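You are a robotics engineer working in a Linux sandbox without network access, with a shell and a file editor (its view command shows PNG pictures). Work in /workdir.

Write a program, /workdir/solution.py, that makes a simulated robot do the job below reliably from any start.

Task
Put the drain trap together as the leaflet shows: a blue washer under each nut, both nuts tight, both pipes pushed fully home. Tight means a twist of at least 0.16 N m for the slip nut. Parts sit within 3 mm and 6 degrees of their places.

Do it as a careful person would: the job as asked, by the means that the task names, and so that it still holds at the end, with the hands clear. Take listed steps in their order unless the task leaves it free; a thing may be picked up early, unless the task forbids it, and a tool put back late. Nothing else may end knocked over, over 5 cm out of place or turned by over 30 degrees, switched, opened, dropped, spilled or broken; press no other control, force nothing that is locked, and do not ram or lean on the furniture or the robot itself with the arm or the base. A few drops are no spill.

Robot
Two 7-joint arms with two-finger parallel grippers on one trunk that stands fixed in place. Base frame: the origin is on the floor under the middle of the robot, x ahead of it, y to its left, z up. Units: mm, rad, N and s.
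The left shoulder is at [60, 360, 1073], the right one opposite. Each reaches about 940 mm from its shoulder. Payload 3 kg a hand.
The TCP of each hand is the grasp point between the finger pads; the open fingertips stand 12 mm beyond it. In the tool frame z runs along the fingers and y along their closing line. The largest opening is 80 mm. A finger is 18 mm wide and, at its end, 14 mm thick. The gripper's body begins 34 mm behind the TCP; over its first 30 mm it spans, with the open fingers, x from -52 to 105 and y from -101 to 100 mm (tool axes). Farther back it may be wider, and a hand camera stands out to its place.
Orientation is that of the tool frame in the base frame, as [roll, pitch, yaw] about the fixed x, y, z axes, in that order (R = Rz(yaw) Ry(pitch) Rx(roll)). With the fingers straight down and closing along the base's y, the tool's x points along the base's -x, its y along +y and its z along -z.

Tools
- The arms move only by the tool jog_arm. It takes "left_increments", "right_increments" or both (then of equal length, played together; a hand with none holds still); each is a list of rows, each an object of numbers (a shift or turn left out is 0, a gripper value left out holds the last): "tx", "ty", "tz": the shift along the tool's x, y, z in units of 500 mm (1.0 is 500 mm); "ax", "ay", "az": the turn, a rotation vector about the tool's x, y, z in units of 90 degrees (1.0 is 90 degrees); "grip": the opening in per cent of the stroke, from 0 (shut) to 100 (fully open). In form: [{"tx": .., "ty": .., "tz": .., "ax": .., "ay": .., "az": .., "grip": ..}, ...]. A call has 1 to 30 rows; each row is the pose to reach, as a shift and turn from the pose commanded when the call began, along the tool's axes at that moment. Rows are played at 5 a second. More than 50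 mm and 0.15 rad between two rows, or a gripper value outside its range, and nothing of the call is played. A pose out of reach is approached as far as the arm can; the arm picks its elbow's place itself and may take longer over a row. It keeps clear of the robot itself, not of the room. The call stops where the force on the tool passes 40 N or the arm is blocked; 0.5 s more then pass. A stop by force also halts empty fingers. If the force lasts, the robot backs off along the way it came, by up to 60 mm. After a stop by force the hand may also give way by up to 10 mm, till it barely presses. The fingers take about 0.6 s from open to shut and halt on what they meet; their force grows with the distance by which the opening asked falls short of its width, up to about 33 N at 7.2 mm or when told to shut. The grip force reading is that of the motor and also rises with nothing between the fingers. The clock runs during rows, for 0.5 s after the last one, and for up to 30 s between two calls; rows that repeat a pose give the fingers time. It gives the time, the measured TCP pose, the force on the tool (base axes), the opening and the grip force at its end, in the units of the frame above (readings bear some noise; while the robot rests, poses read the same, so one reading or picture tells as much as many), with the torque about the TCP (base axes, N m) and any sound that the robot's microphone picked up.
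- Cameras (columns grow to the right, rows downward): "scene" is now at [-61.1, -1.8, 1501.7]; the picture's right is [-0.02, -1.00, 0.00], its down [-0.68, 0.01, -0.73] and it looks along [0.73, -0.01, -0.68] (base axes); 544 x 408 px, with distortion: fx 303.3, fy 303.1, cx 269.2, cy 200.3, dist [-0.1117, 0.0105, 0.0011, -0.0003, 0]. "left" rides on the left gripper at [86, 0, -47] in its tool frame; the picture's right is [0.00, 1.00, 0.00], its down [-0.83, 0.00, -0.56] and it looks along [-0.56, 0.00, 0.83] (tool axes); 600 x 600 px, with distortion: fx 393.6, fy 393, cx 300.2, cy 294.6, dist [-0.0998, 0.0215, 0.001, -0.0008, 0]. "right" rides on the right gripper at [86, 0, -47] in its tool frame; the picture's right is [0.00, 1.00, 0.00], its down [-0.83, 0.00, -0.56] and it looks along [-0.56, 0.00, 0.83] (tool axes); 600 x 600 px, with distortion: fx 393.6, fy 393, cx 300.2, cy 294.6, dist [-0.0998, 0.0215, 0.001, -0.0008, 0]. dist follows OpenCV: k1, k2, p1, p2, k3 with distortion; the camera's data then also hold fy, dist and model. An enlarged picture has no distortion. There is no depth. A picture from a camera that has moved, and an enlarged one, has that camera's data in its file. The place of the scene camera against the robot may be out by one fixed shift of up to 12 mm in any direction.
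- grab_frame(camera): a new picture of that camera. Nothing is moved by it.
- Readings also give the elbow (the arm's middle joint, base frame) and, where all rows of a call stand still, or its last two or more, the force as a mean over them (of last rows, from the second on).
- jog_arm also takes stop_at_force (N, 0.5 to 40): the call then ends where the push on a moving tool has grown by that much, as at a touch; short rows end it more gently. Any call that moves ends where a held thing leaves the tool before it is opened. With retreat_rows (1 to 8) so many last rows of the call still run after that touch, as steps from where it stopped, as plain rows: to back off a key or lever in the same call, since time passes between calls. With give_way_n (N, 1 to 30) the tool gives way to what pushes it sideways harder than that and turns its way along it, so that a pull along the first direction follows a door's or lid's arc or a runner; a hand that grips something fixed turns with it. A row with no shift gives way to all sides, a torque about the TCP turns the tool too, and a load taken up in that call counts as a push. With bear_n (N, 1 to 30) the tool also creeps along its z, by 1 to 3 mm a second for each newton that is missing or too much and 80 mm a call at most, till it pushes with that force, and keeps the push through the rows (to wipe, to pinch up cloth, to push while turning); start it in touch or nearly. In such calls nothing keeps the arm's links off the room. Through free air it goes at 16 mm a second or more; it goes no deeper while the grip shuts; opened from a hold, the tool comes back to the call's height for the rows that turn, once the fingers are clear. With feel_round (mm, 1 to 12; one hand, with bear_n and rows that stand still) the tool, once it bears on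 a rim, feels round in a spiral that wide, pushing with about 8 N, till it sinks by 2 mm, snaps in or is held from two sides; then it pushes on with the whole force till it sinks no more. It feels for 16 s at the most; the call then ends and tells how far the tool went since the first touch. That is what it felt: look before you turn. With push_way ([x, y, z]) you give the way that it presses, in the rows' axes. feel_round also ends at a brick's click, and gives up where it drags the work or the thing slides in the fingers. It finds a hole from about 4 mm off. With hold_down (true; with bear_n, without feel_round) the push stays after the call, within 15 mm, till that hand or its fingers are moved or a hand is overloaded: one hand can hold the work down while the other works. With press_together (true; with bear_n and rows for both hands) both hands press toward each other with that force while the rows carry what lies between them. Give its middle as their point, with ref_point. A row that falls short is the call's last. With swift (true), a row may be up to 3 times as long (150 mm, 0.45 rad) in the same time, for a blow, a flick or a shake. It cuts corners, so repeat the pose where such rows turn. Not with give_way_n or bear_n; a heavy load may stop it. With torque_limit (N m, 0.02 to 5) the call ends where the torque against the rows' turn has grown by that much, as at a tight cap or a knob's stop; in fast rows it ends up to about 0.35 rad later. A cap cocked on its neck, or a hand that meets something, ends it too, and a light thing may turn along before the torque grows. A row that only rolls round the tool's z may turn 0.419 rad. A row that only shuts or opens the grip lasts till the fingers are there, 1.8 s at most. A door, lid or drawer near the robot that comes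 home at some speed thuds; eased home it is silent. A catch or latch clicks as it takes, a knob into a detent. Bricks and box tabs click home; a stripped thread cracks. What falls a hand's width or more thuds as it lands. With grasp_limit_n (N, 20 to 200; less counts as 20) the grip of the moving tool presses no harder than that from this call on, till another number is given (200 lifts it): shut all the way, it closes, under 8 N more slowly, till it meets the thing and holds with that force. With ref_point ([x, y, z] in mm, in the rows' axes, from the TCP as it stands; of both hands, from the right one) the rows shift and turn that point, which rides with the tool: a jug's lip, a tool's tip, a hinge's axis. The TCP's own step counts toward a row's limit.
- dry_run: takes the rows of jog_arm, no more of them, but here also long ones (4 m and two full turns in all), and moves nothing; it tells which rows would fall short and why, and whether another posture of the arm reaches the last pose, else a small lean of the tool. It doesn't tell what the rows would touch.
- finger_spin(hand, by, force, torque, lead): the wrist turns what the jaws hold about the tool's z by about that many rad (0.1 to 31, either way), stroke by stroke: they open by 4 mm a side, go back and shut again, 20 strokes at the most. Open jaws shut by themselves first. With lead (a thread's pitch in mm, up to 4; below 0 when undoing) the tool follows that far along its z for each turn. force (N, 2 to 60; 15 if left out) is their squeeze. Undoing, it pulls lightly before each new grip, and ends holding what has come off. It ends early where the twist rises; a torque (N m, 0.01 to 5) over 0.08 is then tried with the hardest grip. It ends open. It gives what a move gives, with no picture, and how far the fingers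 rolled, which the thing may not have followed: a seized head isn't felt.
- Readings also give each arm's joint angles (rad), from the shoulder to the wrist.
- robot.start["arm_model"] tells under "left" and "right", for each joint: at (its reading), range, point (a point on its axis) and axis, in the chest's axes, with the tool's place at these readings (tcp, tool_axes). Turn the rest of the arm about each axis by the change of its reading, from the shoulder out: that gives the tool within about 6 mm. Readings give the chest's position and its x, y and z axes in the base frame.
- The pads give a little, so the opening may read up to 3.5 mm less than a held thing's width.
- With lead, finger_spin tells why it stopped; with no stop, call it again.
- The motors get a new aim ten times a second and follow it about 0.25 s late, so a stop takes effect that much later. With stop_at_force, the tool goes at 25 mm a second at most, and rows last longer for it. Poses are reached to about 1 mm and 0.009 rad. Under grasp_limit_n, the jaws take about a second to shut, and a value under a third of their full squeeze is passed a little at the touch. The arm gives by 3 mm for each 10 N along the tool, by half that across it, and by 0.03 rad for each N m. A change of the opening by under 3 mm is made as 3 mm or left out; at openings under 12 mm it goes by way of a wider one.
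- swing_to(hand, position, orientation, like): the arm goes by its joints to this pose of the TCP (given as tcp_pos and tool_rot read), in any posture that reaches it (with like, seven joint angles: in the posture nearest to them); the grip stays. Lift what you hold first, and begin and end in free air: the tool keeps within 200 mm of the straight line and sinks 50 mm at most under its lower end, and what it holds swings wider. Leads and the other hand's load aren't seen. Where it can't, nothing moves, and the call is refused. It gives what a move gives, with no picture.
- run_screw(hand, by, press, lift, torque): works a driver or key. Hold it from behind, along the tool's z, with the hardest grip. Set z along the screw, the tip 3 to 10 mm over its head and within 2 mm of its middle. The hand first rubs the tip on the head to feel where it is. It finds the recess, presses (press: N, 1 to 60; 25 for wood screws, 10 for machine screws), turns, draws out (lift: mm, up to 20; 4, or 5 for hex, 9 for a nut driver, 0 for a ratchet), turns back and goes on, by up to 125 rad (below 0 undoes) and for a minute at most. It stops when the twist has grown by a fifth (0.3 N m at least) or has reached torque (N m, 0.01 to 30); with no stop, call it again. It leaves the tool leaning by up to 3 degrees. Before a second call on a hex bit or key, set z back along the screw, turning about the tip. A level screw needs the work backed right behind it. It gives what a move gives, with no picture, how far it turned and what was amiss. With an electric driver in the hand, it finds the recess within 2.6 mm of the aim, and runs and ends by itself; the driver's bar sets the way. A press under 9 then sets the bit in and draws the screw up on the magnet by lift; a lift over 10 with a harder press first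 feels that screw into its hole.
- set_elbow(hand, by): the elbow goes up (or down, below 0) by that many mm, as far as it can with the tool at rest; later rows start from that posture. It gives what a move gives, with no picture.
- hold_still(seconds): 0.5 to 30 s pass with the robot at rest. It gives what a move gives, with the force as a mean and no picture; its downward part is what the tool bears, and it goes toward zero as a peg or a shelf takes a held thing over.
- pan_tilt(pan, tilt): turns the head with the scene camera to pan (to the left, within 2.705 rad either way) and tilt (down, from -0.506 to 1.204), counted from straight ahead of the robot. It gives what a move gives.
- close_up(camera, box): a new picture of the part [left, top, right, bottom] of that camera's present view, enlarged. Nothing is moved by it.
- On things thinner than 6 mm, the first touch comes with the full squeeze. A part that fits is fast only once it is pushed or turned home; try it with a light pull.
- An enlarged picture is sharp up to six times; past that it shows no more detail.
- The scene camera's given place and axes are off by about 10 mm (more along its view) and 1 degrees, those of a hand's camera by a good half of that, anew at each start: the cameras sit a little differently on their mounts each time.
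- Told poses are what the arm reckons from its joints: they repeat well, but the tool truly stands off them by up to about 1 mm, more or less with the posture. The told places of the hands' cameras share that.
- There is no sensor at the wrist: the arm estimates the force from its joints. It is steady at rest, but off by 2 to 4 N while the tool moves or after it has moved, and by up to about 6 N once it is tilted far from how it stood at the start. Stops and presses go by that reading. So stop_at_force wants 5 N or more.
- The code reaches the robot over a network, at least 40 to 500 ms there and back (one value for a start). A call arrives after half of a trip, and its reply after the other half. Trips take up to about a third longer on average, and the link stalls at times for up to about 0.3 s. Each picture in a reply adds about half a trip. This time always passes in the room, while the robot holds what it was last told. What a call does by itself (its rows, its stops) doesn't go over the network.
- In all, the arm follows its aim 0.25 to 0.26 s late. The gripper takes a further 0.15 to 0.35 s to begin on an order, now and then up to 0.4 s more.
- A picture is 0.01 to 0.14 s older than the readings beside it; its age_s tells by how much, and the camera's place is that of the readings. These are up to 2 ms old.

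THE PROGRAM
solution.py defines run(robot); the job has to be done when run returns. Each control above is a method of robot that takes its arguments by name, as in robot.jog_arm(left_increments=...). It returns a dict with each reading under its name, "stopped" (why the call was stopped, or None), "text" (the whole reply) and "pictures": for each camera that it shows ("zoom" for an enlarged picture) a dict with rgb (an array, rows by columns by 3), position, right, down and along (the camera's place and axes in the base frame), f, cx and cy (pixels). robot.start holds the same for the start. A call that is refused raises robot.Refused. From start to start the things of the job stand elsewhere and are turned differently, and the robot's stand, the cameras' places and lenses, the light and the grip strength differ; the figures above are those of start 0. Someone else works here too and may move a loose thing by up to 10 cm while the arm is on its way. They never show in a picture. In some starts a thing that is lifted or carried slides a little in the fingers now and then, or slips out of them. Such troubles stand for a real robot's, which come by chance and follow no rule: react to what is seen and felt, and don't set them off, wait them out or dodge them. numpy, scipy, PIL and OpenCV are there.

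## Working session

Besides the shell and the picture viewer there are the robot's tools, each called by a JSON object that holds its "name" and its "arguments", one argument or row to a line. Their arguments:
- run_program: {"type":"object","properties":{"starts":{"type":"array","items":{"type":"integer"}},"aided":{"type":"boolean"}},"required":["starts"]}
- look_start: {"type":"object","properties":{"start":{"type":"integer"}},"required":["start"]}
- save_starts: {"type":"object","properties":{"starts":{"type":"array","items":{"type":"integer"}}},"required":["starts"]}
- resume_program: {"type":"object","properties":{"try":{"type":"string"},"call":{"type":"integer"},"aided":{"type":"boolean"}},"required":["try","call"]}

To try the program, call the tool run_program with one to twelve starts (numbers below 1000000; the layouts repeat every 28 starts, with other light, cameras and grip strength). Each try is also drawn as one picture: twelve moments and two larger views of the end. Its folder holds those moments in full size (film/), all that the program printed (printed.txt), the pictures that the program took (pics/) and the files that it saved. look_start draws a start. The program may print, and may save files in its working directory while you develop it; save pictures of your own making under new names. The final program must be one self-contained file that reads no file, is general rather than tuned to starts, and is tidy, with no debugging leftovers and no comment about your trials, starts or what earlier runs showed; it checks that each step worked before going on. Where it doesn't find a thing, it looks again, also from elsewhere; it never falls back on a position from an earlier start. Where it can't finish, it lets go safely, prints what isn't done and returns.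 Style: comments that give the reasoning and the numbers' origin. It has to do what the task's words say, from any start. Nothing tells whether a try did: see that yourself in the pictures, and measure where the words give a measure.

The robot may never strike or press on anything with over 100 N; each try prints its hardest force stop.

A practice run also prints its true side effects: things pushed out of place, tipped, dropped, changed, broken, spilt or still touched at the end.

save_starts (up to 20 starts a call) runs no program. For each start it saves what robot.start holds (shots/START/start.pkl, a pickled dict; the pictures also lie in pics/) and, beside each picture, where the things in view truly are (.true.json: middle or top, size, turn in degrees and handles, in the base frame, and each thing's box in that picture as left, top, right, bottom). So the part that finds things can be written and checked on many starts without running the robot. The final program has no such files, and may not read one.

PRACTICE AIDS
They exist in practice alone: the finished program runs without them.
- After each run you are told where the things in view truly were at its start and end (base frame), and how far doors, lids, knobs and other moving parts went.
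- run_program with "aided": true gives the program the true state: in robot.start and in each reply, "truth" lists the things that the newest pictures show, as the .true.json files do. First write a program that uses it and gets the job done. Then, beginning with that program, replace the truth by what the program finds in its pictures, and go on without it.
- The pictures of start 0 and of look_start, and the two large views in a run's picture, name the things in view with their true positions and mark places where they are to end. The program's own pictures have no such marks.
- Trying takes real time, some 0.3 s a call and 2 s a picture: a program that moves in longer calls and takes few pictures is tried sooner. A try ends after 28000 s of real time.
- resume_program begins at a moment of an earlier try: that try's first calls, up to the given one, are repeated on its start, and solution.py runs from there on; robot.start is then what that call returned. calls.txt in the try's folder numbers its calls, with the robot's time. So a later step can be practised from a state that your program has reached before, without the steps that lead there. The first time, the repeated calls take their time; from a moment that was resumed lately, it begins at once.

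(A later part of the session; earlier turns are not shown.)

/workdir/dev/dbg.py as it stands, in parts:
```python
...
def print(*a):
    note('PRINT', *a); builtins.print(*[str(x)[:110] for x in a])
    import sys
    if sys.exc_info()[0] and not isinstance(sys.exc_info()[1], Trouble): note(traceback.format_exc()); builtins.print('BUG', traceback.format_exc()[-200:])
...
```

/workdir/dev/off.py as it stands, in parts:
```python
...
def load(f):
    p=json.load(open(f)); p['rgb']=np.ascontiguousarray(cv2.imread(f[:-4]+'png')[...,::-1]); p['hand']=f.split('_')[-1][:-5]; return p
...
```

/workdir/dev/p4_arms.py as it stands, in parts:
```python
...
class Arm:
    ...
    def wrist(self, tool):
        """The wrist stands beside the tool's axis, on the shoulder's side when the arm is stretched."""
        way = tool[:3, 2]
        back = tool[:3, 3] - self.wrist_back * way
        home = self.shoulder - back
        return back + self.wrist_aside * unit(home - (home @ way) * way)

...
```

```bash
cd /workdir/dev; cat p4_arms.py; ls /workdir/runs | tail -15
```

```text
# ---------------------------------------------------------------------------
# The arms
# ---------------------------------------------------------------------------

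DOWN = np.diag([-1.0, 1, -1])  # fingers down, camera toward the robot
STROKE = 80.0
SIDE = {"left": 1, "right": -1}
ROW_KEYS = ("tx", "ty", "tz", "ax", "ay", "az")  # in units of 500 mm and of 90 degrees


class Trouble(Exception):
    """A step did not work out."""


class Askew(Trouble):
    """A part doesn't sit right, but all is still where it is believed to be."""


def attitude(yaw, lean=0.0):
    """The tool's axes: turned about the vertical, and leaning its camera side down."""
    return about(Z, yaw) @ about(Y, -lean) @ DOWN


class Arm:
    """One arm with its camera. Both arms share the latest readings."""

    def __init__(self, robot, readings, hand):
        self.robot, self.readings, self.hand, self.side = robot, readings, hand, SIDE[hand]
        model = robot.start["arm_model"][hand]
        joints, way = np.array(model["point"]), np.array(model["tool_axes"])[2]
        self.shoulder = joints[0] + readings["chest position"]
        self.length = np.linalg.norm(joints[3] - joints[0]) + np.linalg.norm(joints[4] - joints[3])
        to_tcp = np.array(model["tcp"]) - joints[4]
        self.wrist_back = to_tcp @ way
        self.wrist_aside = np.linalg.norm(np.cross(to_tcp, way))
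        self.aim, self.doubt = self.tool, 0.3  # the commanded pose, from which rows count, and its variance (mm²)
        self.mount = self.told_mount = inverse(self.tool) @ told_frame(robot.start["pictures"][hand])
        self.gains = np.ones(3)

    # Readings

    @property
    def tool(self):
        axes = Rotation.from_euler("xyz", self.readings[self.hand + "_tool_rot"]).as_matrix()
        return pose(self.readings[self.hand + "_tcp_pos"], axes)

    @property
    def opening(self):
        return self.readings[self.hand + "_opening"]

    def call(self, control, **arguments):
        reply = getattr(self.robot, control)(**arguments)
        self.readings.update(reply)
        return reply

    def picture(self):
        return self.call("grab_frame", camera=self.hand)["pictures"][self.hand]

    def calibrate(self, pictures):
        mount, share = find_mount(pictures, self.told_mount, self.opening)
        if share > CONFIRMED:
            self.mount = mount
        self.gains = find_gains(pictures, self.mount, self.opening)

    def view(self, picture, tool, opening):
        view = View(picture, tool @ self.mount, self.gains)
        hide_fingers(view, tool, opening)
        return view

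    def look(self):
        return self.view(self.picture(), self.tool, self.opening)

    # Reach

    def bearing(self, point):
        """The direction from the shoulder to a point, in degrees."""
        return np.degrees(np.arctan2(point[1] - self.shoulder[1], point[0] - self.shoulder[0]))

    def wrist(self, tool):
        """The wrist stands beside the tool's axis, on the shoulder's side when the arm is stretched."""
        way = tool[:3, 2]
        back = tool[:3, 3] - self.wrist_back * way
        home = self.shoulder - back
        return back + self.wrist_aside * unit(home - (home @ way) * way)

    def slack(self, tool):
        """How many mm the arm could still stretch."""
        return self.length - np.linalg.norm(self.wrist(tool) - self.shoulder)

    def yaw(self, tool):
        """The turn about the tool's axis, counted so that it never crosses the last joint's stop."""
        x = bringing(tool[:3, 2], -Z) @ tool[:3, 0]
        middle = self.bearing(tool[:3, 3]) - 45 * self.side  # the joint's range is lopsided by 45 degrees
        return middle + (np.degrees(np.arctan2(-x[1], -x[0])) - middle + 180) % 360 - 180

    def roll(self, tool):
        """Roughly how far the last joint is from the middle of its range of +-164 degrees."""
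        return self.yaw(tool) - self.bearing(tool[:3, 3]) + 45 * self.side

    def reaches(self, tool, slack=6):
        return self.slack(tool) > slack and abs(self.roll(tool)) < 150

    def drawn_in(self, tool):
        """The pose, brought as much nearer to the shoulder as the arm needs."""
        home = unit((self.shoulder - tool[:3, 3]) * [1, 1, 0])
        return shifted(tool, home * max(5 - self.slack(tool), 0))

    # Motion

    def line(self, start, end, step=40.0, turn=7.5):
        """Poses along a straight line; the default steps stay within a row's 50 mm and 0.15 rad."""
        yaws = self.yaw(start), self.yaw(end)
        tilts = [rotation_vector(bringing(-Z, tool[:3, 2])) for tool in (start, end)]
        degrees = abs(yaws[1] - yaws[0]) + np.degrees(np.linalg.norm(tilts[1] - tilts[0]))
        count = int(max(gap(start, end)[0] / step, degrees / turn)) + 1
        return [pose(start[:3, 3] + s * (end[:3, 3] - start[:3, 3]),
                     rotation(tilts[0] + s * (tilts[1] - tilts[0])) @ attitude(yaws[0] + s * (yaws[1] - yaws[0])))
                for s in np.arange(1, count + 1) / count]

    def route(self, corners, start=None, **steps):
        corners = [self.aim if start is None else start] + list(corners)
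        return [tool for a, b in zip(corners, corners[1:]) for tool in self.line(a, b, **steps)]

    def rows(self, tools, opening=None):
        back, rows = inverse(self.aim), []
        for tool in tools:
            step = back @ tool
            values = np.r_[step[:3, 3] / 500, rotation_vector(step) / (np.pi / 2)]
            rows.append(dict(zip(ROW_KEYS, values.tolist())))
            if opening is not None:
                rows[-1]["grip"] = float(np.clip(100 * opening / STROKE, 0, 100))
        return rows

    def play(self, rows, **options):
        """Returns why the call stopped early, or None."""
        stopped = self.call("jog_arm", **{self.hand + "_increments": rows}, **options)["stopped"]
        values = np.array([rows[-1][key] for key in ROW_KEYS])
        aim = self.aim @ pose(500 * values[:3], rotation(np.pi / 2 * values[3:]))
        if stopped or max(gap(aim, self.tool)) > 5:  # the robot goes on from where it is
            self.aim, self.doubt = self.tool, 0.3
        else:
            # Each move misses its aim by a fresh 0.3 mm, and the record's axes may be out by 0.005 rad:
            # after a long move the measured place says more about the aim, after a short one the record.
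            self.doubt += 0.01 + (0.005 * gap(aim, self.aim)[0]) ** 2
            trust = self.doubt / (self.doubt + 0.3 ** 2)
            self.aim, self.doubt = shifted(aim, trust * (self.tool - aim)[:3, 3]), self.doubt * (1 - trust)
        return stopped

    def tuck_in(self):
        """While the hand lies level, the arm's elbow wanders outward, to where furniture may stand."""
        if self.side * (self.readings[self.hand + "_elbow"][1] - self.shoulder[1]) > 110:
            self.call("set_elbow", hand=self.hand, by=300)
            self.aim, self.doubt = self.tool, 0.3

    def move(self, *corners, opening=None, **steps):
        """Go through free air. The last pose is repeated so that the arm settles before it is read."""
        for way in (corners, corners[-1:]):
            tools = self.route(way, **steps)
            while tools:
                self.tuck_in()
                now, tools = tools[:29], tools[29:]
                stopped = self.play(self.rows(now + now[-1:], opening))
                if stopped:
                    raise Trouble(f"the {self.hand} hand did not get through: {stopped}")
            if max(gap(self.tool, corners[-1])) < 6:
                return
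        raise Trouble(f"the {self.hand} hand fell short of its aim")

    def feel(self, tool, force, step=3.0):
        """Creep toward a pose; True if something was met on the way."""
        tools = self.route([tool], step=max(step, gap(self.aim, tool)[0] / 28))
        return self.play(self.rows(tools + tools[-1:]), stop_at_force=force) is not None

    def grip(self, opening):
        self.play(self.rows([self.aim], opening))

    def can_follow(self, *corners):
        """Ask the robot itself, which also knows its other joints' stops and its own body."""
        tools = self.route(corners, step=150, turn=35)
        try:
            return "every row is in reach" in self.robot.dry_run(
                **{self.hand + "_increments": self.rows(tools[:30])})["text"]
        except self.robot.Refused:
            return False


044_start9
045_start20
045_start4
046_start137
046_start138
046_start139
046_start140
046_start141
046_start142
046_start143
046_start144
046_start145
046_start146
046_start147
046_start148
```

```bash
cd /workdir/runs/046_start146; cat printed.txt; ls; ls pics | tr '\n' ' '; sed -n 205,260p calls.txt | cut -c1-260
```

```text
the fingers met something beside the red washer
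the right hand did not get through: stopped in row 19 (right hand): the force on the tool passed its limit at 51 N (the readings are from after the stop); the commanded pose is now the measured one
the elbow is not seen in its mouth
the right hand fell short of its aim
The trap is together.
calls.txt
film
film.png
pics
printed.txt
solution.py
000_left.json 000_left.png 000_right.json 000_right.png 000_scene.json 000_scene.png 003_left.json 003_left.png 004_right.json 004_right.png 008_left.json 008_left.png 009_right.json 009_right.png 012_right.json 012_right.png 014_left.json 014_left.png 020_right.json 020_right.png 022_right.json 022_right.png 027_right.json 027_right.png 030_right.json 030_right.png 033_right.json 033_right.png 035_right.json 035_right.png 041_right.json 041_right.png 045_right.json 045_right.png 047_right.json 047_right.png 052_right.json 052_right.png 055_right.json 055_right.png 058_right.json 058_right.png 060_right.json 060_right.png 066_right.json 066_right.png 070_right.json 070_right.png 072_right.json 072_right.png 077_right.json 077_right.png 081_right.json 081_right.png 083_right.json 083_right.png 085_right.json 085_right.png 091_right.json 091_right.png 095_right.json 095_right.png 097_right.json 097_right.png 141_right.json 141_right.png 145_right.json 145_right.png 147_right.json 147_right.png 151_right.json 151_right.png 154_right.json 154_right.png 156_right.json 156_right.png 159_right.json 159_right.png 164_right.json 164_right.png 167_right.json 167_right.png 170_right.json 170_right.png 203_right.json 203_right.png 208_left.json 208_left.png 210_left.json 210_left.png 214_left.json 214_left.png 218_left.json 218_left.png 220_left.json 220_left.png 222_left.json 222_left.png 227_left.json 227_left.png 232_right.json 232_right.png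 234_right.json 234_right.png 238_right.json 238_right.png 242_right.json 242_right.png 247_right.json 247_right.png 250_right.json 250_right.png 252_right.json 252_right.png 254_right.json 254_right.png 260_right.json 260_right.png 263_right.json 263_right.png 265_right.json 265_right.png 271_right.json 271_right.png 273_left.json 273_left.png 275_left.json 275_left.png 277_right.json 277_right.png 286_right.json 286_right.png 288_left.json 288_left.png 290_left.json 290_left.png 292_right.json 292_right.png 297_right.json 297_right.png 299_right.json 299_right.png 303_right.json 303_right.png 306_right.json 306_right.png 308_right.json 308_right.png 310_right.json 310_right.png 315_right.json 315_right.png 318_right.json 318_right.png 322_right.json 322_right.png 328_right.json 328_right.png 336_right.json 336_right.png 205 487.6 s jog_arm
206 487.7 s grab_frame
207 489.5 s jog_arm
208 491.5 s jog_arm
209 494.1 s jog_arm
210 495.6 s jog_arm
211 495.7 s grab_frame
212 497.3 s dry_run
213 501.9 s jog_arm
214 502.0 s grab_frame
215 504.6 s jog_arm
216 504.7 s grab_frame
217 507.4 s jog_arm
218 507.4 s grab_frame
219 509.8 s jog_arm
220 515.6 s jog_arm
221 516.8 s jog_arm
222 518.4 s jog_arm
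223 518.4 s grab_frame
224 521.6 s dry_run
225 528.4 s jog_arm
226 528.5 s grab_frame
227 530.0 s jog_arm
228 530.1 s grab_frame
229 531.8 s jog_arm
230 533.0 s jog_arm
231 534.5 s jog_arm
232 539.0 s jog_arm
233 539.1 s grab_frame
234 542.6 s jog_arm
235 542.7 s grab_frame
236 546.0 s jog_arm
237 546.0 s grab_frame
238 549.4 s jog_arm
239 549.4 s grab_frame
240 567.5 s jog_arm
241 567.6 s dry_run
242 572.3 s jog_arm
243 573.5 s jog_arm
244 575.1 s jog_arm
245 579.1 s jog_arm
246 580.1 s jog_arm
247 580.1 s grab_frame
248 583.6 s jog_arm
249 583.7 s grab_frame
250 587.0 s jog_arm
251 587.1 s grab_frame
252 590.4 s jog_arm
253 590.5 s grab_frame
254 610.3 s jog_arm
255 610.4 s dry_run
256 615.7 s jog_arm
257 615.8 s grab_frame
258 617.5 s jog_arm
259 617.6 s grab_frame
260 619.3 s jog_arm
```

```bash
cd /workdir/dev; cat pics.py; cat trail.py; cat tmap.py; cat tmap3.py; cat dbg.py
```

```text
import sys,glob,cv2,numpy as np
cols,size=int(sys.argv[1]),int(sys.argv[2]); ims=[]
for a in sys.argv[3:]:
    if '_' in a: run=a; continue
    im=cv2.resize(cv2.imread(glob.glob(f'../runs/{run}/pics/{int(a):03d}_*.png')[0])[::-1,::-1],(size,size),interpolation=cv2.INTER_AREA)
    cv2.putText(im,run[9:]+':'+a,(4,14),0,.5,(0,255,255),1); ims.append(im)
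while len(ims)%cols: ims.append(0*ims[0])
cv2.imwrite('../pics/m.png',np.vstack([np.hstack(ims[i:i+cols]) for i in range(0,len(ims),cols)]))
import sys,glob,json,os
for run in sys.argv[1:]:
    out=[]
    for f in sorted(glob.glob(f'../runs/{run}/pics/*.json'))[3:]:
        p=json.load(open(f))['position']; b=os.path.basename(f); out.append('%d%s(%d,%d,%d)'%(int(b[:3]),b[4],*[round(x/10) for x in p]))
    print(run,' '.join(out))
exec(open('tsim.py').read().split("if __name__=='__main__':\n    for")[0])
def staged(s,kind,which):
    sc,arms=true_scene(s); J=Job(arms[0].robot); J.scene=sc; J.robot.Refused=KeyError
    for a in J.arms: a.job=J
    while J.todo[0]!=('fit',kind,which):
        a,k,w=J.todo.pop(0)
        if a=='fit': p=[p for p in sc.loose if p.kind is k][0]; sc.loose.remove(p); p.frame=sc.seat(k,w); sc.stacks[w].append(p)
    sc.loose=[q for q in sc.loose if q.kind is ELBOW]
    for a in J.arms: J.park(a)
    return J
def ring_at(J,kind,x,y,flip):
    A=about(X,180*flip); f=pose(carry(J.scene.bench,[x,y,kind.height/2+.1])-A@kind.middle,A); sk=carry(f,kind.skin)
    return Part(kind,f) if J.scene.distance(sk).min()>-.5 and J.scene.over_floor(sk).min()>0 else None
K={'n':(NUT,'low'),'N':(NUT,'high'),'r':(RED_WASHER,'high'),'b':(BLUE_WASHER,'high')}
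if __name__=='__main__':
  for a in sys.argv[1:]:
    s,c,flip=a.split(':'); kind,which=K[c]; J=staged(int(s),kind,which); print(a)
    for x in (60,0,-30,-34-kind.radius,-44-kind.radius,-54-kind.radius):
        line=''
        for y in range(-150,151,25):
            r=ring_at(J,kind,x,y,int(flip)); line+=' ' if r is None else '.' if J.reachable(r,which,0) else 'o' if not r.fallen and any_grasps(J.scene,J.arms,[r],which) else 'X'
        print('%4d'%x,line,flush=True)
exec(open('tmap.py').read().split("if __name__=='__main__':\n  for a")[0])
for a in sys.argv[1:]:
  s,c,flip,x,ys=a.split(':'); kind,which=K[c]
  for y in map(int,ys.split(',')):
    J=staged(int(s),kind,which); sc0,_=true_scene(int(s)); LOG.clear(); t=time.time()
    if kind is not RED_WASHER: J.scene.loose+=[p for p in sc0.loose if p.kind is TAILPIECE]
    r=ring_at(J,kind,float(x) if x else -33.7-kind.radius,y,int(flip))
    if r is None: print(a,y,'no room'); continue
    J.scene.loose.append(r)
    try:
        for _ in range(5):
            if ('fit',kind,which) not in J.todo: break
            ac,k,w=st=J.todo[0]
            try: J.fit(k,w); J.todo.remove(st)
            except Askew: LOG.append('ASKEW')
        else: LOG.append('FAIL loop')
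    except Trouble as e: LOG.append('FAIL '+str(e))
    print(s,c,flip,x,y,' '.join(LOG),'%.0fs'%(time.time()-t),flush=True)


# ======================= development only =======================
import pickle, time, traceback, builtins
np.set_printoptions(precision=2, suppress=True, linewidth=220)
_D = dict(n=0, views=[], fits=[], t0=time.time(), truth={})
def note(*a):
    with open('log.txt', 'a') as f: builtins.print(*a, file=f)
def print(*a):
    note('PRINT', *a); builtins.print(*[str(x)[:110] for x in a])
    import sys
    if sys.exc_info()[0] and not isinstance(sys.exc_info()[1], Trouble): note(traceback.format_exc()); builtins.print('BUG', traceback.format_exc()[-200:])
_call = Arm.call
def _logged(self, control, **k):
    try: r = _call(self, control, **k)
    except Exception as e:
        note('REFUSED', control, e); raise
    _D['n'] += 1; h = self.hand; L = self.readings
    if control != 'grab_frame':
        extra = [l[:200] for l in r['text'].split('\n') if not l.startswith(('time', 'left_', 'right_', 'chest', 'head', 'left joints', 'right joints', 'stopped'))]
        who = '/'.join(f.name for f in traceback.extract_stack()[-6:-1] if f.name not in ('play', 'run', '<module>', 'go', '_run'))
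        note(' ', _D['n'], L['time'], who, h[0], {a: b for a, b in k.items() if 'incr' not in a} or '', L[h + '_tcp_pos'], 'y%.1f t%.1f' % (self.yaw(self.tool), angle(self.tool[:3, 2], -Z)), 'F', L[h + '_wrist_force'], 'T', L[h + '_wrist_torque'], 'E', L[h + '_elbow'], 'o', L[h + '_opening'], L[h + '_gripper_force'], ('STOP ' + r['stopped'][:120]) if r.get('stopped') else '', extra or '')
    for t in [t for t in r.get('truth') or [] if 'tilt' in t]:
        key = (t['name'], tuple(t['centre']), t['tilt'], t['yaw'] if 'elbow' in t['name'] else 0)
        if key not in _D['truth']:
            _D['truth'][key] = 1; note('      TRUE', t['name'], t['centre'], 'yaw', t['yaw'], 'tilt', t['tilt'], t['foot_top_z'])
    return r
Arm.call = _logged
_can = Arm.can_follow
def _can_follow(self, *c):
    ok = _can(self, *c)
    if not ok: note('   cannot follow', self.hand, c[-1][:3, 3], 'y%.0f t%.0f' % (self.yaw(c[-1]), angle(c[-1][:3, 2], -Z)), 'slack %.0f' % self.slack(c[-1]), _D.get('dry', '')[:300])
    return ok
Arm.can_follow = _can_follow
_view = Arm.view
def _kept(self, picture, tool, opening):
    v = _view(self, picture, tool, opening); v.id = len(_D['views'])
    p = {k: x for k, x in picture.items() if k != 'rgb'}; p['jpg'] = cv2.imencode('.jpg', picture['rgb'][..., ::-1], [1, 97, cv2.IMWRITE_JPEG_SAMPLING_FACTOR, cv2.IMWRITE_JPEG_SAMPLING_FACTOR_444])[1]
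    _D['views'].append((self.hand, p, tool, opening, self.mount, _D['n'])); return v
Arm.view = _kept
_fit = fit
def fit(views, model, frame, loose, *a, **k):
    out = _fit(views, model, frame, loose, *a, **k)
    names = [f.name for f in traceback.extract_stack()]
    if hasattr(views[0], 'id') and not any(n.startswith('find_') and n != 'find_in_hand' for n in names) and not ('find_in_hand' in names and _D['fits'][-1][0] == views[-1].id and _D['fits'][-1][3] >= out[1]):
        v = views[-1]; e = model(carry(inverse(out[0]), v.eye)); i = len(_D['fits'])
        _D['fits'].append((v.id, out[0], e.astype('f4'), out[1], _D.get('what')))
        note('    fit', i, 'view', v.id, _D.get('what'), out[0][:3, 3], 'd', out[0][:3, 3] - _D['before'][:3, 3], 'axis', np.degrees(out[0][:2, 2]), 'yaw %.1f' % np.degrees(np.arctan2(out[0][1, 0], out[0][0, 0])), 'share %.2f' % out[1])
    return out
_outline = outline
def outline(parts, others):
    _D['what'] = '+'.join(p.kind.name.replace(' ', '_') for p in parts); _D['before'] = parts[0].frame; return _outline(parts, others)
_find_parts, _find_bench, _find_mount = find_parts, find_bench, find_mount
def find_parts(views, *a):
    t = time.time(); out = _find_parts(views, *a); note('find_parts', [v.id for v in views], '%.0fs' % (time.time() - t))
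    for k, f in out: note('    ', k.name, carry(f, k.middle), f[:3, 2])
    return out
def find_bench(views):
    out = _find_bench(views); note('bench', [v.id for v in views], None if out is None else (out[:3, 3], np.degrees(rotation_vector(out)))); return out
def find_mount(p, told, o):
    out = _find_mount(p, told, o); note('mount', out[0][:3, 3] - told[:3, 3], np.degrees(rotation_vector(inverse(told) @ out[0])), '%.2f' % out[1]); return out
_seated = Job.seated
def _seated2(self, part, which):
    ok = _seated(self, part, which); off = inverse(self.scene.seat(part.kind, which)) @ part.frame
    if np.linalg.norm(off[:3, 3]) < 40: note('SEAT', ok, part.kind.name, which, off[:3, 3], 'tilt %.1f' % angle(off[:3, 2], Z))
    return ok
Job.seated = _seated2
_attempt = Job.attempt
def _attempt2(self):
    step = self.todo[0]
    note('STEP', _D['n'], step[0], step[1].name, step[2], 'real %.0f' % (time.time() - _D['t0']))
    sc = self.scene
    _D.setdefault('states', {})[_D['n']] = dict(bench=sc.bench, loose=[(p.kind.name, p.frame) for p in sc.loose], stacks={w: [(p.kind.name, p.frame) for p in s] for w, s in sc.stacks.items()},
        todo=[(a, k.name, w) for a, k, w in self.todo], arms=[{k: v for k, v in a.__dict__.items() if k not in ('robot', 'readings')} for a in self.arms])
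    pickle.dump(_D['states'], open('states.pkl', 'wb'))
    return _attempt(self)
Job.attempt = _attempt2
_run = run
class _Robot:
    def __init__(s, r): s._r = r
    def __getattr__(s, n): return getattr(s._r, n)
    def dry_run(s, **k):
        _D['n'] += 1
        try: r = s._r.dry_run(**k)
        except Exception as e: _D['dry'] = 'refused ' + str(e); raise
        _D['dry'] = r['text']; return r
def run(robot):
    try: _run(_Robot(robot))
    except Exception: note(traceback.format_exc()); builtins.print('CRASH', traceback.format_exc()[-300:])
    finally:
        note('END real %.0f cpu %.0f' % (time.time() - _D['t0'], time.process_time()))
        pickle.dump((_D['views'], _D['fits']), open('dbg.pkl', 'wb'))
```

```bash
cd /workdir/dev; python trail.py 046_start146 | tr ' ' '\n' | tail -32 | tr '\n' ' '; python pics.py 4 400 046_start146 260 263 265 271 277 286 292 297 299 303 322 328; sed -n 218,300p ../runs/046_start146/calls.txt | tr '\n' ';'; cat tsim.py
```

```text
222l(71,1,102) 227l(71,1,103) 232r(81,-41,92) 234r(81,-41,90) 238r(81,-41,92) 242r(74,-31,92) 247r(74,-36,93) 250r(79,-29,105) 252r(79,-28,103) 254r(79,-29,101) 260r(79,-29,102) 263r(79,-30,85) 265r(79,-31,82) 271r(54,-31,119) 273l(54,14,119) 275l(74,29,115) 277r(73,-46,115) 286r(54,-31,119) 288l(54,14,118) 290l(74,29,115) 292r(73,-45,115) 297r(79,-31,85) 299r(79,-31,82) 303r(79,-31,85) 306r(70,-7,107) 308r(70,-7,105) 310r(70,-7,103) 315r(70,-7,107) 318r(79,-29,101) 322r(86,-27,101) 328r(92,-24,98) 336r(75,-29,99) 218 507.4 s grab_frame;219 509.8 s jog_arm;220 515.6 s jog_arm;221 516.8 s jog_arm;222 518.4 s jog_arm;223 518.4 s grab_frame;224 521.6 s dry_run;225 528.4 s jog_arm;226 528.5 s grab_frame;227 530.0 s jog_arm;228 530.1 s grab_frame;229 531.8 s jog_arm;230 533.0 s jog_arm;231 534.5 s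 jog_arm;232 539.0 s jog_arm;233 539.1 s grab_frame;234 542.6 s jog_arm;235 542.7 s grab_frame;236 546.0 s jog_arm;237 546.0 s grab_frame;238 549.4 s jog_arm;239 549.4 s grab_frame;240 567.5 s jog_arm;241 567.6 s dry_run;242 572.3 s jog_arm;243 573.5 s jog_arm;244 575.1 s jog_arm;245 579.1 s jog_arm;246 580.1 s jog_arm;247 580.1 s grab_frame;248 583.6 s jog_arm;249 583.7 s grab_frame;250 587.0 s jog_arm;251 587.1 s grab_frame;252 590.4 s jog_arm;253 590.5 s grab_frame;254 610.3 s jog_arm;255 610.4 s dry_run;256 615.7 s jog_arm;257 615.8 s grab_frame;258 617.5 s jog_arm;259 617.6 s grab_frame;260 619.3 s jog_arm;261 620.5 s jog_arm;262 622.1 s jog_arm;263 622.1 s grab_frame;264 624.9 s dry_run;265 629.0 s jog_arm;266 629.1 s grab_frame;267 631.5 s jog_arm;268 631.5 s grab_frame;269 633.9 s jog_arm;270 633.9 s grab_frame;271 636.0 s jog_arm;272 638.7 s jog_arm;273 639.9 s jog_arm;274 641.4 s jog_arm;275 641.5 s grab_frame;276 646.0 s jog_arm;277 646.0 s grab_frame;278 649.4 s jog_arm;279 651.0 s jog_arm;280 654.1 s jog_arm;281 654.2 s grab_frame;282 657.7 s jog_arm;283 658.6 s jog_arm;284 659.8 s jog_arm;285 661.4 s jog_arm;286 664.9 s jog_arm;287 664.9 s grab_frame;288 668.4 s jog_arm;289 670.2 s jog_arm;290 672.1 s jog_arm;291 677.7 s jog_arm;292 678.9 s jog_arm;293 680.2 s jog_arm;294 680.3 s grab_frame;295 683.7 s jog_arm;296 685.0 s jog_arm;297 690.9 s jog_arm;# kinematic rehearsal of the planner: no pictures, no physics
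exec(open('tplan.py').read().split("if __name__")[0]); exec(open('p6_job.py').read())
import builtins
LOG=[]
def _play(self,rows,**k):
    v=np.array([rows[-1][key] for key in ROW_KEYS]); J=self.job
    for r in rows:
        u=np.array([r[key] for key in ROW_KEYS]); t=self.aim@pose(500*u[:3],rotation(np.pi/2*u[3:]))
        h=min(J.scene.distance(carry(t,HAND)).min(),J.scene.over_floor(carry(t,HAND)).min())
        if h<1: LOG.append('HIT %.0f %s'%(h,t[:3,3])); break
        if self.slack(t)<-1: LOG.append('FAR %s'%t[:3,3]); break
    self.aim=self.aim@pose(500*v[:3],rotation(np.pi/2*v[3:]))
    self.readings[self.hand+'_tcp_pos']=self.aim[:3,3]; self.readings[self.hand+'_tool_rot']=Rotation.from_matrix(self.aim[:3,:3]).as_euler('xyz')
    if 'grip' in rows[-1]: self.readings[self.hand+'_opening']=rows[-1]['grip']*.8
Arm.tuck_in=lambda s:None; Arm.play=_play; Arm.can_follow=lambda *a:True
class V:
    def project(s,p): return p
    def shows(s,p): return np.ones(len(p))
Arm.look=lambda s:V()
def _feel(self,tool,force,step=3):
    import traceback
    who=traceback.extract_stack()[-2].name; L=self.job.load
    if who=='lower': tool=shifted(tool,Z*(18+7*(L.kind is NUT)+1.5*(L.kind is BLUE_WASHER)))
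    if who=='rake' and force==PUSH:
        d=(tool-self.aim)[:3,3]; LOG.append('rake %s'%d.round()); self.job.ring.frame=shifted(self.job.ring.frame,d-3*unit(d))
    self.move(tool); return who=='lower'
Arm.feel=_feel
Load.held=True
def _lal(self):
    L=self.load; L.part.frame=L.arm.tool@inverse(L.hold); L.arm.readings[L.arm.hand+'_opening']=L.kind.width-1; return V()
Job.look_at_load=_lal; Job.held_the_right_way=lambda s:bool(_lal(s)); Job.measure=Job.look_at_mouth=Job.look_at_elbow=lambda *a:True; Job.survey=lambda *a:None
def search(view,model,frames,*a): return frames[len(frames)//2]
_rake=Job.rake
def _rk(self,ring,which): self.ring=ring; return _rake(self,ring,which)
Job.rake=_rk
def _tight(self,kind,which):
    if not strokes(self.scene,self.arms,which): raise Trouble('no strokes')
    self.scene.stacks[which][-1].frame=self.scene.seat(kind,which)
Job.tighten=_tight
_L=Load.__init__
def _li(self,part,arm,home): _L(self,part,arm,home); LOG.append(f'{part.kind.name[0]}{arm.hand[0]}y{arm.yaw(arm.tool):.0f}t{angle(arm.tool[:3,2],-Z):.0f}/{angle(self.hold[:3,2],-Z):.0f}')
Load.__init__=_li
def rehearse(s,change=None):
    sc,arms=true_scene(s); t0=time.time(); J=Job(arms[0].robot); J.scene=sc; LOG.clear(); J.robot.Refused=KeyError
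    for a in J.arms: a.job=J
    try:
        while J.todo:
            if change: change(J)
            a,k,w=st=J.todo[0]
            try: getattr(J,a)(k,w); J.todo.remove(st)
            except Askew as e:
                LOG.append('ASKEW'); J.failures[st]+=1
                if J.failures[st]>2: raise
    except Trouble as e: LOG.append('FAIL '+str(e) if str(e) else '')
    print(s,' '.join(LOG),'%.0fs'%(time.time()-t0),flush=True)
if __name__=='__main__':
    for s in map(int,sys.argv[1:]): rehearse(s)
```

View /workdir/pics/m.png

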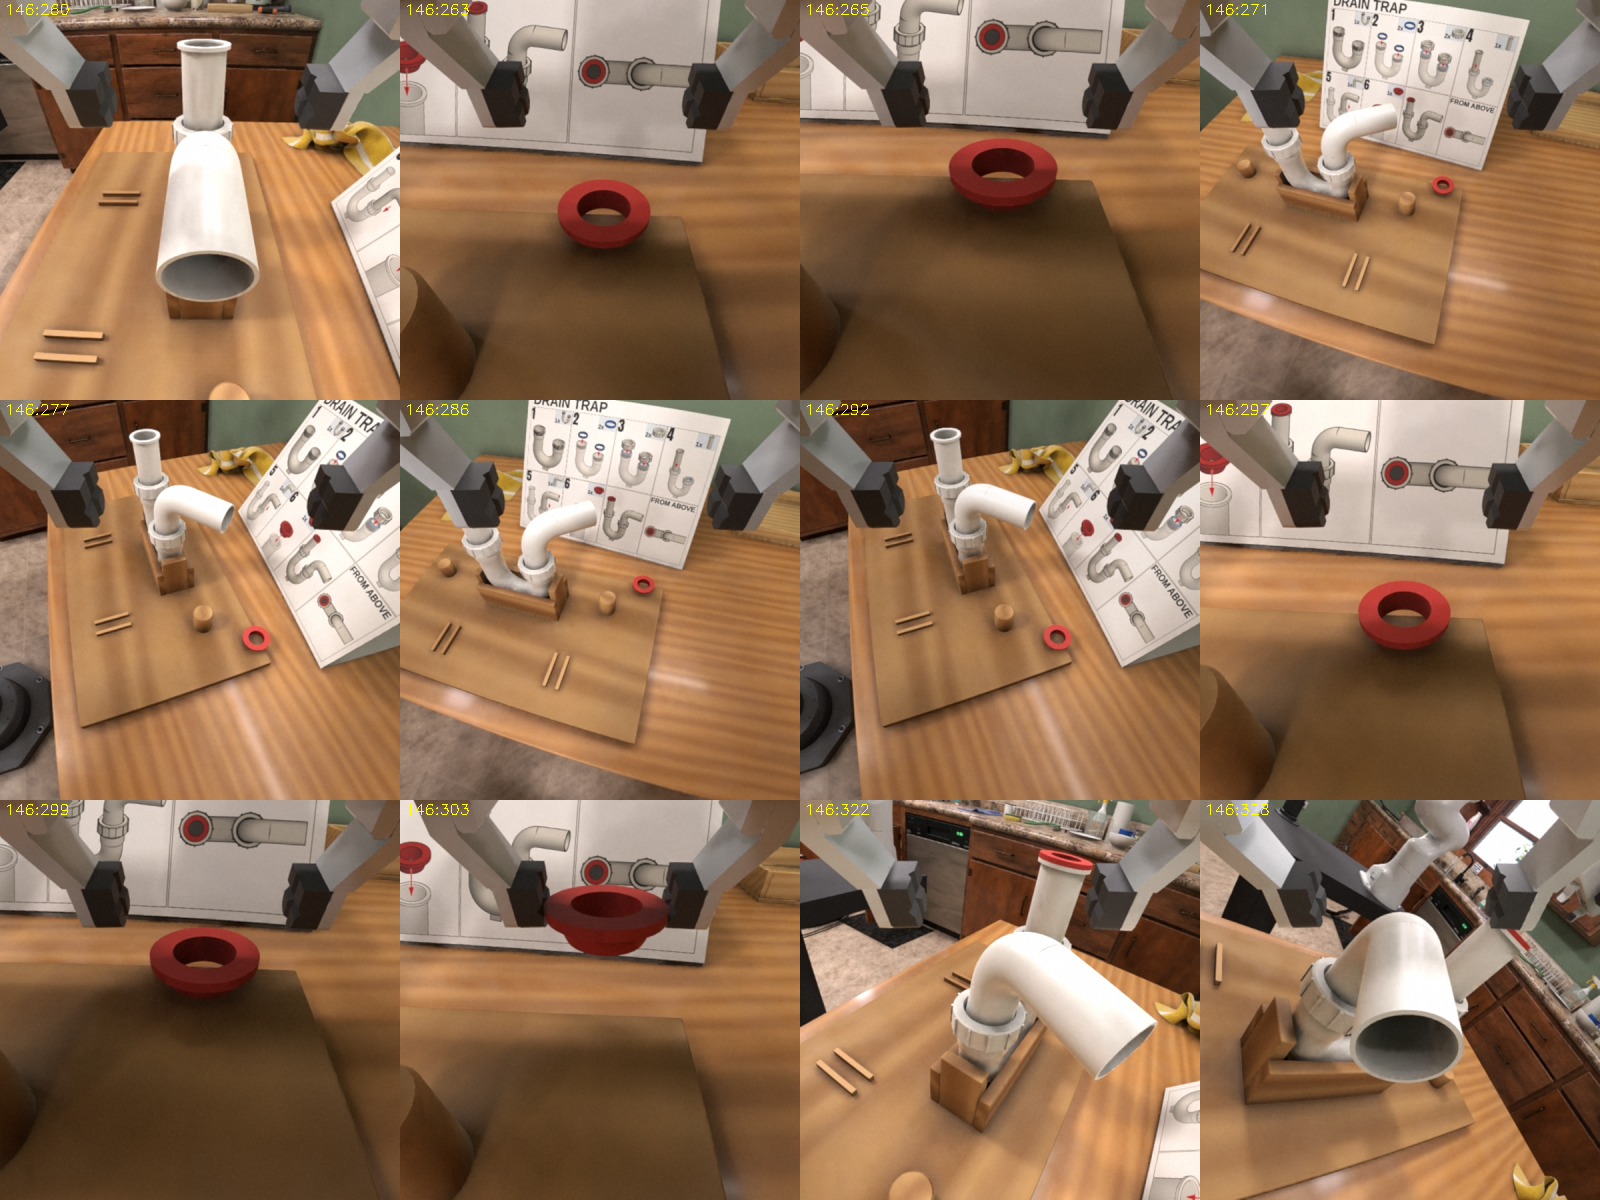

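```bash
cd /workdir; cat > solution.py <<'E'
def run(robot):
    print({k: v for k, v in robot.start.items() if k.startswith("right")})
    r = robot.grab_frame(camera="scene")
    for t in r.get("truth") or []:
        if "elbow" in t["name"]: print(t)
    robot.close_up(camera="scene", box=[240, 90, 440, 240])
E
```

```text
(no output)
```

{"name": "resume_program", "arguments": {
  "try": "046_start146",
  "call": 225,
  "aided": true
}}

```text
start 146: the program ran to its end; ended at 529 s after 2 calls; force stops 0; side effects: none; picture: runs/047_start146/film.png
truly, at the start (base frame, mm): slip washer middle [668.0, 25.0, 770.0], turned -90.0 degrees; slip washer middle [668.0, -195.0, 770.0], turned -90.0 degrees; flanged tailpiece middle [767.0, 212.0, 794.0], turned 89.0 degrees; outlet elbow middle [813.0, -285.0, 815.0], turned -90.0 degrees; flange washer middle [885.0, -260.0, 764.0], turned -25.0 degrees; slip nut middle [582.0, -108.0, 763.0], turned -107.0 degrees; slip nut middle [742.0, -299.0, 768.0], turned -23.0 degrees; trap bend middle [793.0, -85.0, 832.0], turned -90.0 degrees; trap board middle [743.0, -85.0, 789.0], turned -90.0 degrees
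truly, at the end (base frame, mm): slip washer middle [793.0, -130.0, 877.0], turned -93.0 degrees; slip washer middle [793.0, -39.0, 907.0], turned -80.0 degrees; flanged tailpiece middle [793.0, -39.0, 930.0], turned 67.0 degrees; outlet elbow middle [793.0, -170.0, 902.0], turned -90.0 degrees; flange washer middle [884.0, -303.0, 764.0], turned -27.0 degrees; slip nut middle [793.0, -130.0, 875.0], turned -58.0 degrees; slip nut middle [793.0, -40.0, 905.0], turned 1.0 degrees; drain trap leaflet middle [1085.0, -180.0, 873.0], turned -95.0 degrees; trap bend middle [793.0, -85.0, 832.0], turned -90.0 degrees; trap board middle [743.0, -85.0, 789.0], turned -90.0 degrees
{'right_tcp_pos': [882.2, -302.3, 827.1], 'right_tool_rot': [-3.138, 0.257, -3.114], 'right_wrist_force': [1.1, 0.8, 0.9], 'right_mean force': [1.05, 0.81, 0.54], 'right_wrist_torque': [-0.23, 0.03, 0.01], 'right_opening': 59.8, 'right_gripper_force': 0.0, 'right_joint angles': [0.11, 1.1, -0.063, 1.042, 0.056, 0.744, 0.026], 'right_elbow': [378.3, -329.9, 1142.9], "right joints allow a turn about the tool's z of": [2.269, -4.014]}
{'name': 'outlet elbow', 'centre': [793.0, -170.0, 902.0], 'size': [114.0, 38.0, 116.0], 'yaw': -90.0, 'tilt': 4, 'foot_top_z': [841.0, 964.0]}
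```

```bash
cd /workdir; cp solution.py dev/x_peek.py; cp dev/clean_v4.py solution.py
```

```text
(no output)
```

```bash
cd /workdir; ls runs/047_start146/pics runs/047_start146/film
```

```text
runs/047_start146/film:
00_0s.png
01_64s.png
02_83s.png
03_109s.png
04_139s.png
05_173s.png
06_203s.png
07_256s.png
08_305s.png
09_382s.png
10_456s.png
11_529s.png

runs/047_start146/pics:
264_scene.json
264_scene.png
265_zoom.json
265_zoom.png
```

View /workdir/runs/047_start146/film.png

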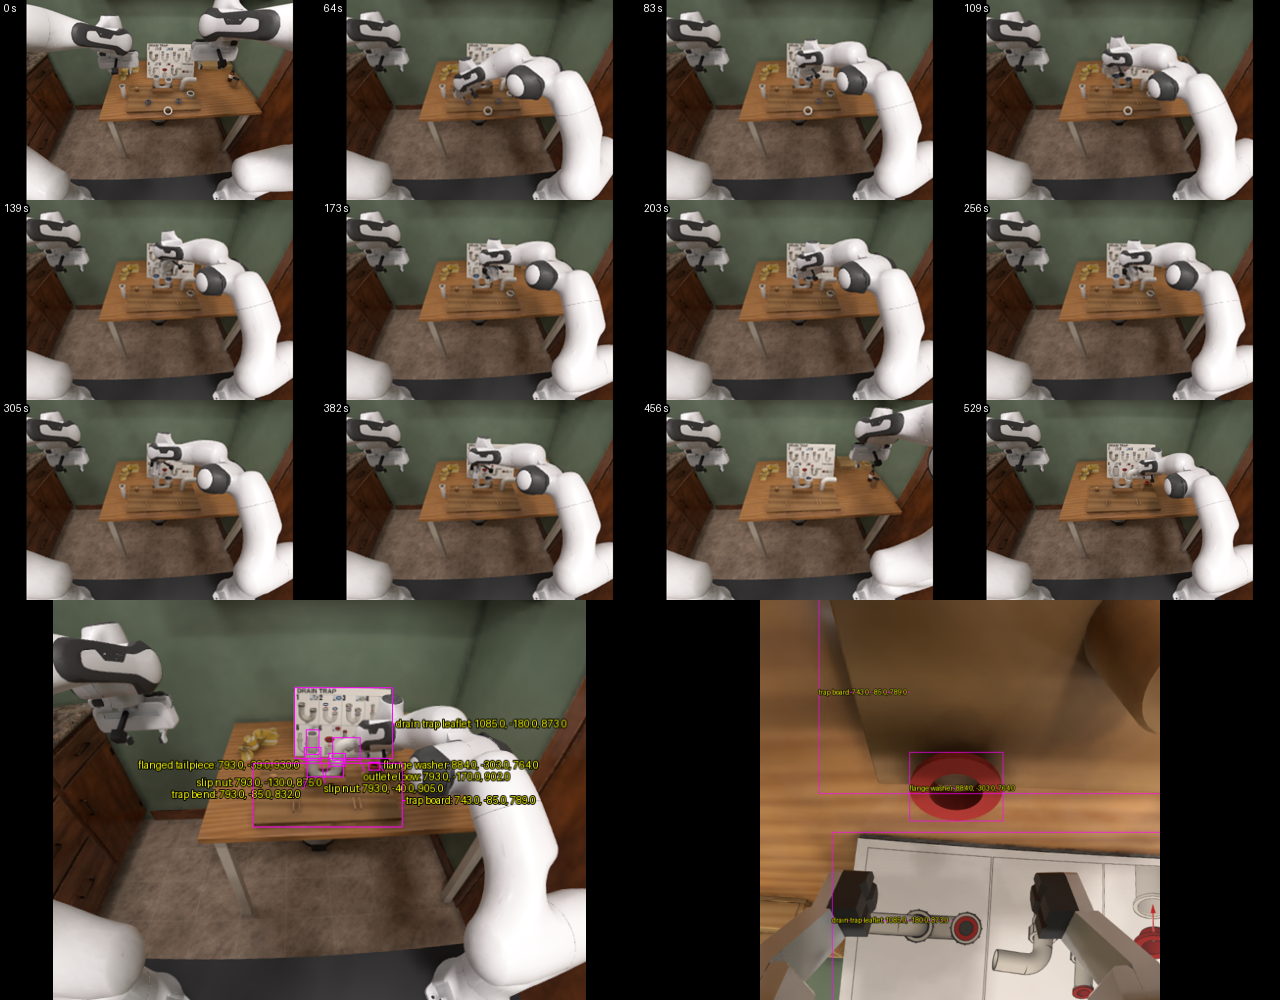

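View /workdir/runs/047_start146/pics/265_zoom.png

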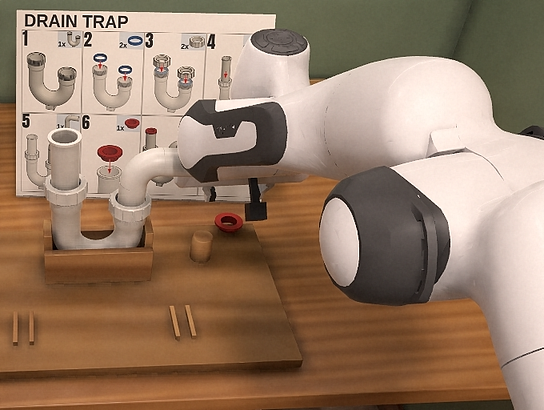

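```bash
cd /workdir; cmp solution.py dev/clean_v4.py && echo same; cat > solution.py <<'E'
import numpy as np
from scipy.spatial.transform import Rotation
def run(robot):
    r = robot.start
    for i in range(5):
        R = Rotation.from_euler("xyz", r["right_tool_rot"]).as_matrix()
        d = R.T @ np.array([0, 0, -6.0]) / 500
        row = dict(tx=d[0], ty=d[1], tz=d[2])
        r = robot.jog_arm(right_increments=[row, row], stop_at_force=7)
        g = robot.close_up(camera="scene", box=[270, 110, 390, 200])
        print(r["right_tcp_pos"], r["right_wrist_force"], r["stopped"], [(t["centre"], t["yaw"], t["tilt"]) for t in g.get("truth") or [] if "elbow" in t["name"]])
E
```

```text
same
```

{"name": "resume_program", "arguments": {
  "try": "046_start146",
  "call": 225,
  "aided": true
}}

```text
start 146: the program ran to its end; ended at 534 s after 10 calls; force stops 0; side effects: none; picture: runs/048_start146/film.png
truly, at the start (base frame, mm): slip washer middle [668.0, 25.0, 770.0], turned -90.0 degrees; slip washer middle [668.0, -195.0, 770.0], turned -90.0 degrees; flanged tailpiece middle [767.0, 212.0, 794.0], turned 89.0 degrees; outlet elbow middle [813.0, -285.0, 815.0], turned -90.0 degrees; flange washer middle [885.0, -260.0, 764.0], turned -25.0 degrees; slip nut middle [582.0, -108.0, 763.0], turned -107.0 degrees; slip nut middle [742.0, -299.0, 768.0], turned -23.0 degrees; trap bend middle [793.0, -85.0, 832.0], turned -90.0 degrees; trap board middle [743.0, -85.0, 789.0], turned -90.0 degrees
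truly, at the end (base frame, mm): flanged tailpiece middle [794.0, -41.0, 931.0], turned 68.0 degrees; outlet elbow middle [796.0, -172.0, 901.0], turned -88.0 degrees; flange washer middle [884.0, -303.0, 764.0], turned -27.0 degrees; slip nut middle [794.0, -131.0, 874.0], turned -58.0 degrees; slip nut middle [794.0, -42.0, 906.0], turned 2.0 degrees; drain trap leaflet middle [1085.0, -180.0, 873.0], turned -95.0 degrees; trap bend middle [793.0, -86.0, 832.0], turned -90.0 degrees; trap board middle [743.0, -85.0, 789.0], turned -90.0 degrees
[882.3, -302.3, 821.4] [0.4, 1.5, -0.3] None [([793.0, -170.0, 902.0], -90.0, 4)]
[882.1, -302.1, 814.8] [0.6, 0.7, 1.5] None [([793.0, -170.0, 902.0], -90.0, 4)]
[882.0, -302.2, 808.9] [-0.3, 1.4, 2.5] None [([793.0, -170.0, 902.0], -90.0, 4)]
[882.6, -302.0, 803.2] [0.4, 0.0, 1.4] None [([795.0, -172.0, 902.0], -89.0, 5)]
[883.3, -302.3, 800.7] [0.8, 1.1, 1.0] None [([796.0, -172.0, 901.0], -88.0, 5)]
```

```bash
cd /workdir; cp dev/clean_v4.py solution.py; ls runs | tail -3; python - <<'E'
import pickle,glob,numpy as np
np.set_printoptions(precision=2,suppress=True,linewidth=200)
s=pickle.load(open(sorted(glob.glob('shots/*/start.pkl'))[0],'rb'))
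for h in ('left','right'):
    m=s['arm_model'][h]
    for k,v in m.items(): print(h,k,np.array(v).tolist())
E
```

```text
046_start148
047_start146
048_start146
left at [0.04416, -0.00576, 0.0576, 2.02057, 0.00017, 1.12696, 0.10193]
left range [[-2.86234, 2.86234], [-1.72788, 1.72788], [-2.86234, 2.86234], [0.10472, 3.03687], [-2.86234, 2.86234], [-0.57596, 3.12414], [-3.64774, 2.07694]]
left point [[60.0, 360.0, 0.0], [60.0, 360.0, 0.0], [58.2, 360.1, 316.0], [140.2, 351.7, 316.5], [520.5, 312.9, 226.1], [520.5, 312.9, 226.1], [608.0, 304.0, 119.1]]
left axis [[0.0, 0.0, -1.0], [0.0441, 0.999, 0.0], [0.0058, -0.0003, -1.0], [0.1015, 0.9948, 0.0003], [-0.8984, 0.0915, 0.4294], [0.1015, 0.9948, 0.0002], [0.0, -0.0002, 1.0]]
left slides [False, False, False, False, False, False, False]
left tcp [608.0, 304.1, 19.1]
left tool_axes [[-1.0, -0.0003, 0.0], [-0.0003, 1.0, 0.0002], [0.0, 0.0002, -1.0]]
right at [0.30212, -0.23422, 0.13003, 2.2801, 0.03368, 1.09275, 0.41347]
right range [[-2.86234, 2.86234], [-1.72788, 1.72788], [-2.86234, 2.86234], [0.10472, 3.03687], [-2.86234, 2.86234], [-0.57596, 3.12414], [-3.64774, 2.07694]]
right point [[60.0, -360.0, 0.0], [60.0, -360.0, 0.0], [-10.0, -381.8, 307.4], [62.8, -347.9, 326.4], [408.8, -193.3, 223.4], [408.8, -193.3, 223.4], [489.5, -157.9, 116.5]]
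right axis [[0.0, 0.0, 1.0], [-0.2975, 0.9547, 0.0], [-0.2216, -0.0691, 0.9727], [-0.4154, 0.9092, -0.0301], [0.8138, 0.3566, -0.4589], [-0.4014, 0.9159, -0.0002], [0.0012, 0.0003, -1.0]]
right slides [False, False, False, False, False, False, False]
right tcp [489.6, -157.9, 16.5]
right tool_axes [[-1.0, 0.0004, -0.0012], [0.0004, 1.0, 0.0003], [0.0012, 0.0003, -1.0]]
```

```bash
cd /workdir/dev; cat > twrist.py <<'E'
import json,pickle,glob,cv2,numpy as np
from scipy.spatial.transform import Rotation as Ro
s=pickle.load(open('../shots/0/start.pkl','rb'))
def fk(h,q):
    m=s['arm_model'][h]; P=np.array(m['point']+[m['tcp']]); A=np.array(m['axis'])
    for i in range(7):
        R=Ro.from_rotvec(A[i]/np.linalg.norm(A[i])*(q[i]-m['at'][i])).as_matrix()
        P[i+1:]=(P[i+1:]-P[i])@R.T+P[i]; A[i+1:]=A[i+1:]@R.T
    return P+s['chest position'],A
def draw(im,c,h,q,k=1):
    P,A=fk(h,q); print(h,'tcp',P[-1].round(),'wrist',P[4].round(),'axis6',A[5].round(2))
    R=np.array([c['right'],c['down'],c['along']])
    def pr(p):
        u=(np.atleast_2d(p)-c['position'])@R.T
        K=np.array([[c['f'],0,c['cx']],[0,c.get('fy',c['f']),c['cy']],[0,0,1.]])
        return (cv2.projectPoints(u,np.zeros(3),np.zeros(3),K,np.array(c.get('dist') or [0.]*5,float))[0][:,0]*k).astype(np.int32)
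    e1=np.cross(A[5],[0,0,1.]); e1/=np.linalg.norm(e1); e2=np.cross(A[5],e1); t=np.linspace(0,6.283,40)[:,None]
    for d,col in ((-120,(255,0,0)),(-60,(255,200,0)),(0,(0,255,0)),(60,(0,200,255)),(120,(0,0,255))):
        cv2.polylines(im,[pr(P[4]+d*A[5]+45*(np.cos(t)*e1+np.sin(t)*e2))],True,col,1)
    cv2.polylines(im,[pr(P[3:])],False,(255,0,255),1)
if __name__=='__main__':
    a=cv2.resize(cv2.imread('../runs/047_start146/pics/265_zoom.png'),None,fx=2,fy=2); c=json.load(open('../runs/047_start146/pics/265_zoom.json'))
    draw(a,c,'right',[0.11,1.1,-0.063,1.042,0.056,0.744,0.026],2)
    c=s['pictures']['scene']; b=cv2.resize(c['rgb'][...,::-1].copy(),None,fx=2,fy=2)
    for h in ('left','right'): draw(b,c,h,s[h+'_joint angles'],2)
    cv2.imwrite('../pics/wrist.png',np.vstack([a[:600],b[:500]]))
E
python twrist.py
```

```text
right tcp [ 882. -303.  827.] wrist [ 745. -308. 1005.] axis6 [-0.05  1.   -0.01]
left tcp [ 608.  304. 1091.] wrist [ 521.  313. 1298.] axis6 [0.1  0.99 0.  ]Traceback (most recent call last):
  File "/workdir/dev/twrist.py", line 25, in <module>
    for h in ('left','right'): draw(b,c,h,s[h+'_joint angles'],2)
                               ~~~~^^^^^^^^^^^^^^^^^^^^^^^^^^^^^^
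  File "/workdir/dev/twrist.py", line 19, in draw
    cv2.polylines(im,[pr(P[4]+d*A[5]+45*(np.cos(t)*e1+np.sin(t)*e2))],True,col,1)
                      ~~^^^^^^^^^^^^^^^^^^^^^^^^^^^^^^^^^^^^^^^^^^^^
  File "/workdir/dev/twrist.py", line 16, in pr
    return (cv2.projectPoints(u,np.zeros(3),np.zeros(3),K,np.array(c.get('dist') or [0.]*5,float))[0][:,0]*k).astype(np.int32)
                                                                   ^^^^^^^^^^^^^^^^^^^^^^^
ValueError: The truth value of an array with more than one element is ambiguous. Use a.any() or a.all()
```

View /workdir/pics/wrist.png

```text
The path /workdir/pics/wrist.png does not exist. Please provide a valid path.
```

```bash
cd /workdir/dev; sed -i "s/np.array(c.get('dist') or \[0.\]\*5,float)/np.array(c.get('dist',[0.]*5),float)/" twrist.py; python twrist.py
```

```text
right tcp [ 882. -303.  827.] wrist [ 745. -308. 1005.] axis6 [-0.05  1.   -0.01]
left tcp [ 608.  304. 1091.] wrist [ 521.  313. 1298.] axis6 [0.1  0.99 0.  ]
right tcp [ 490. -158. 1090.] wrist [ 409. -194. 1297.] axis6 [-0.4   0.92 -0.  ]
```

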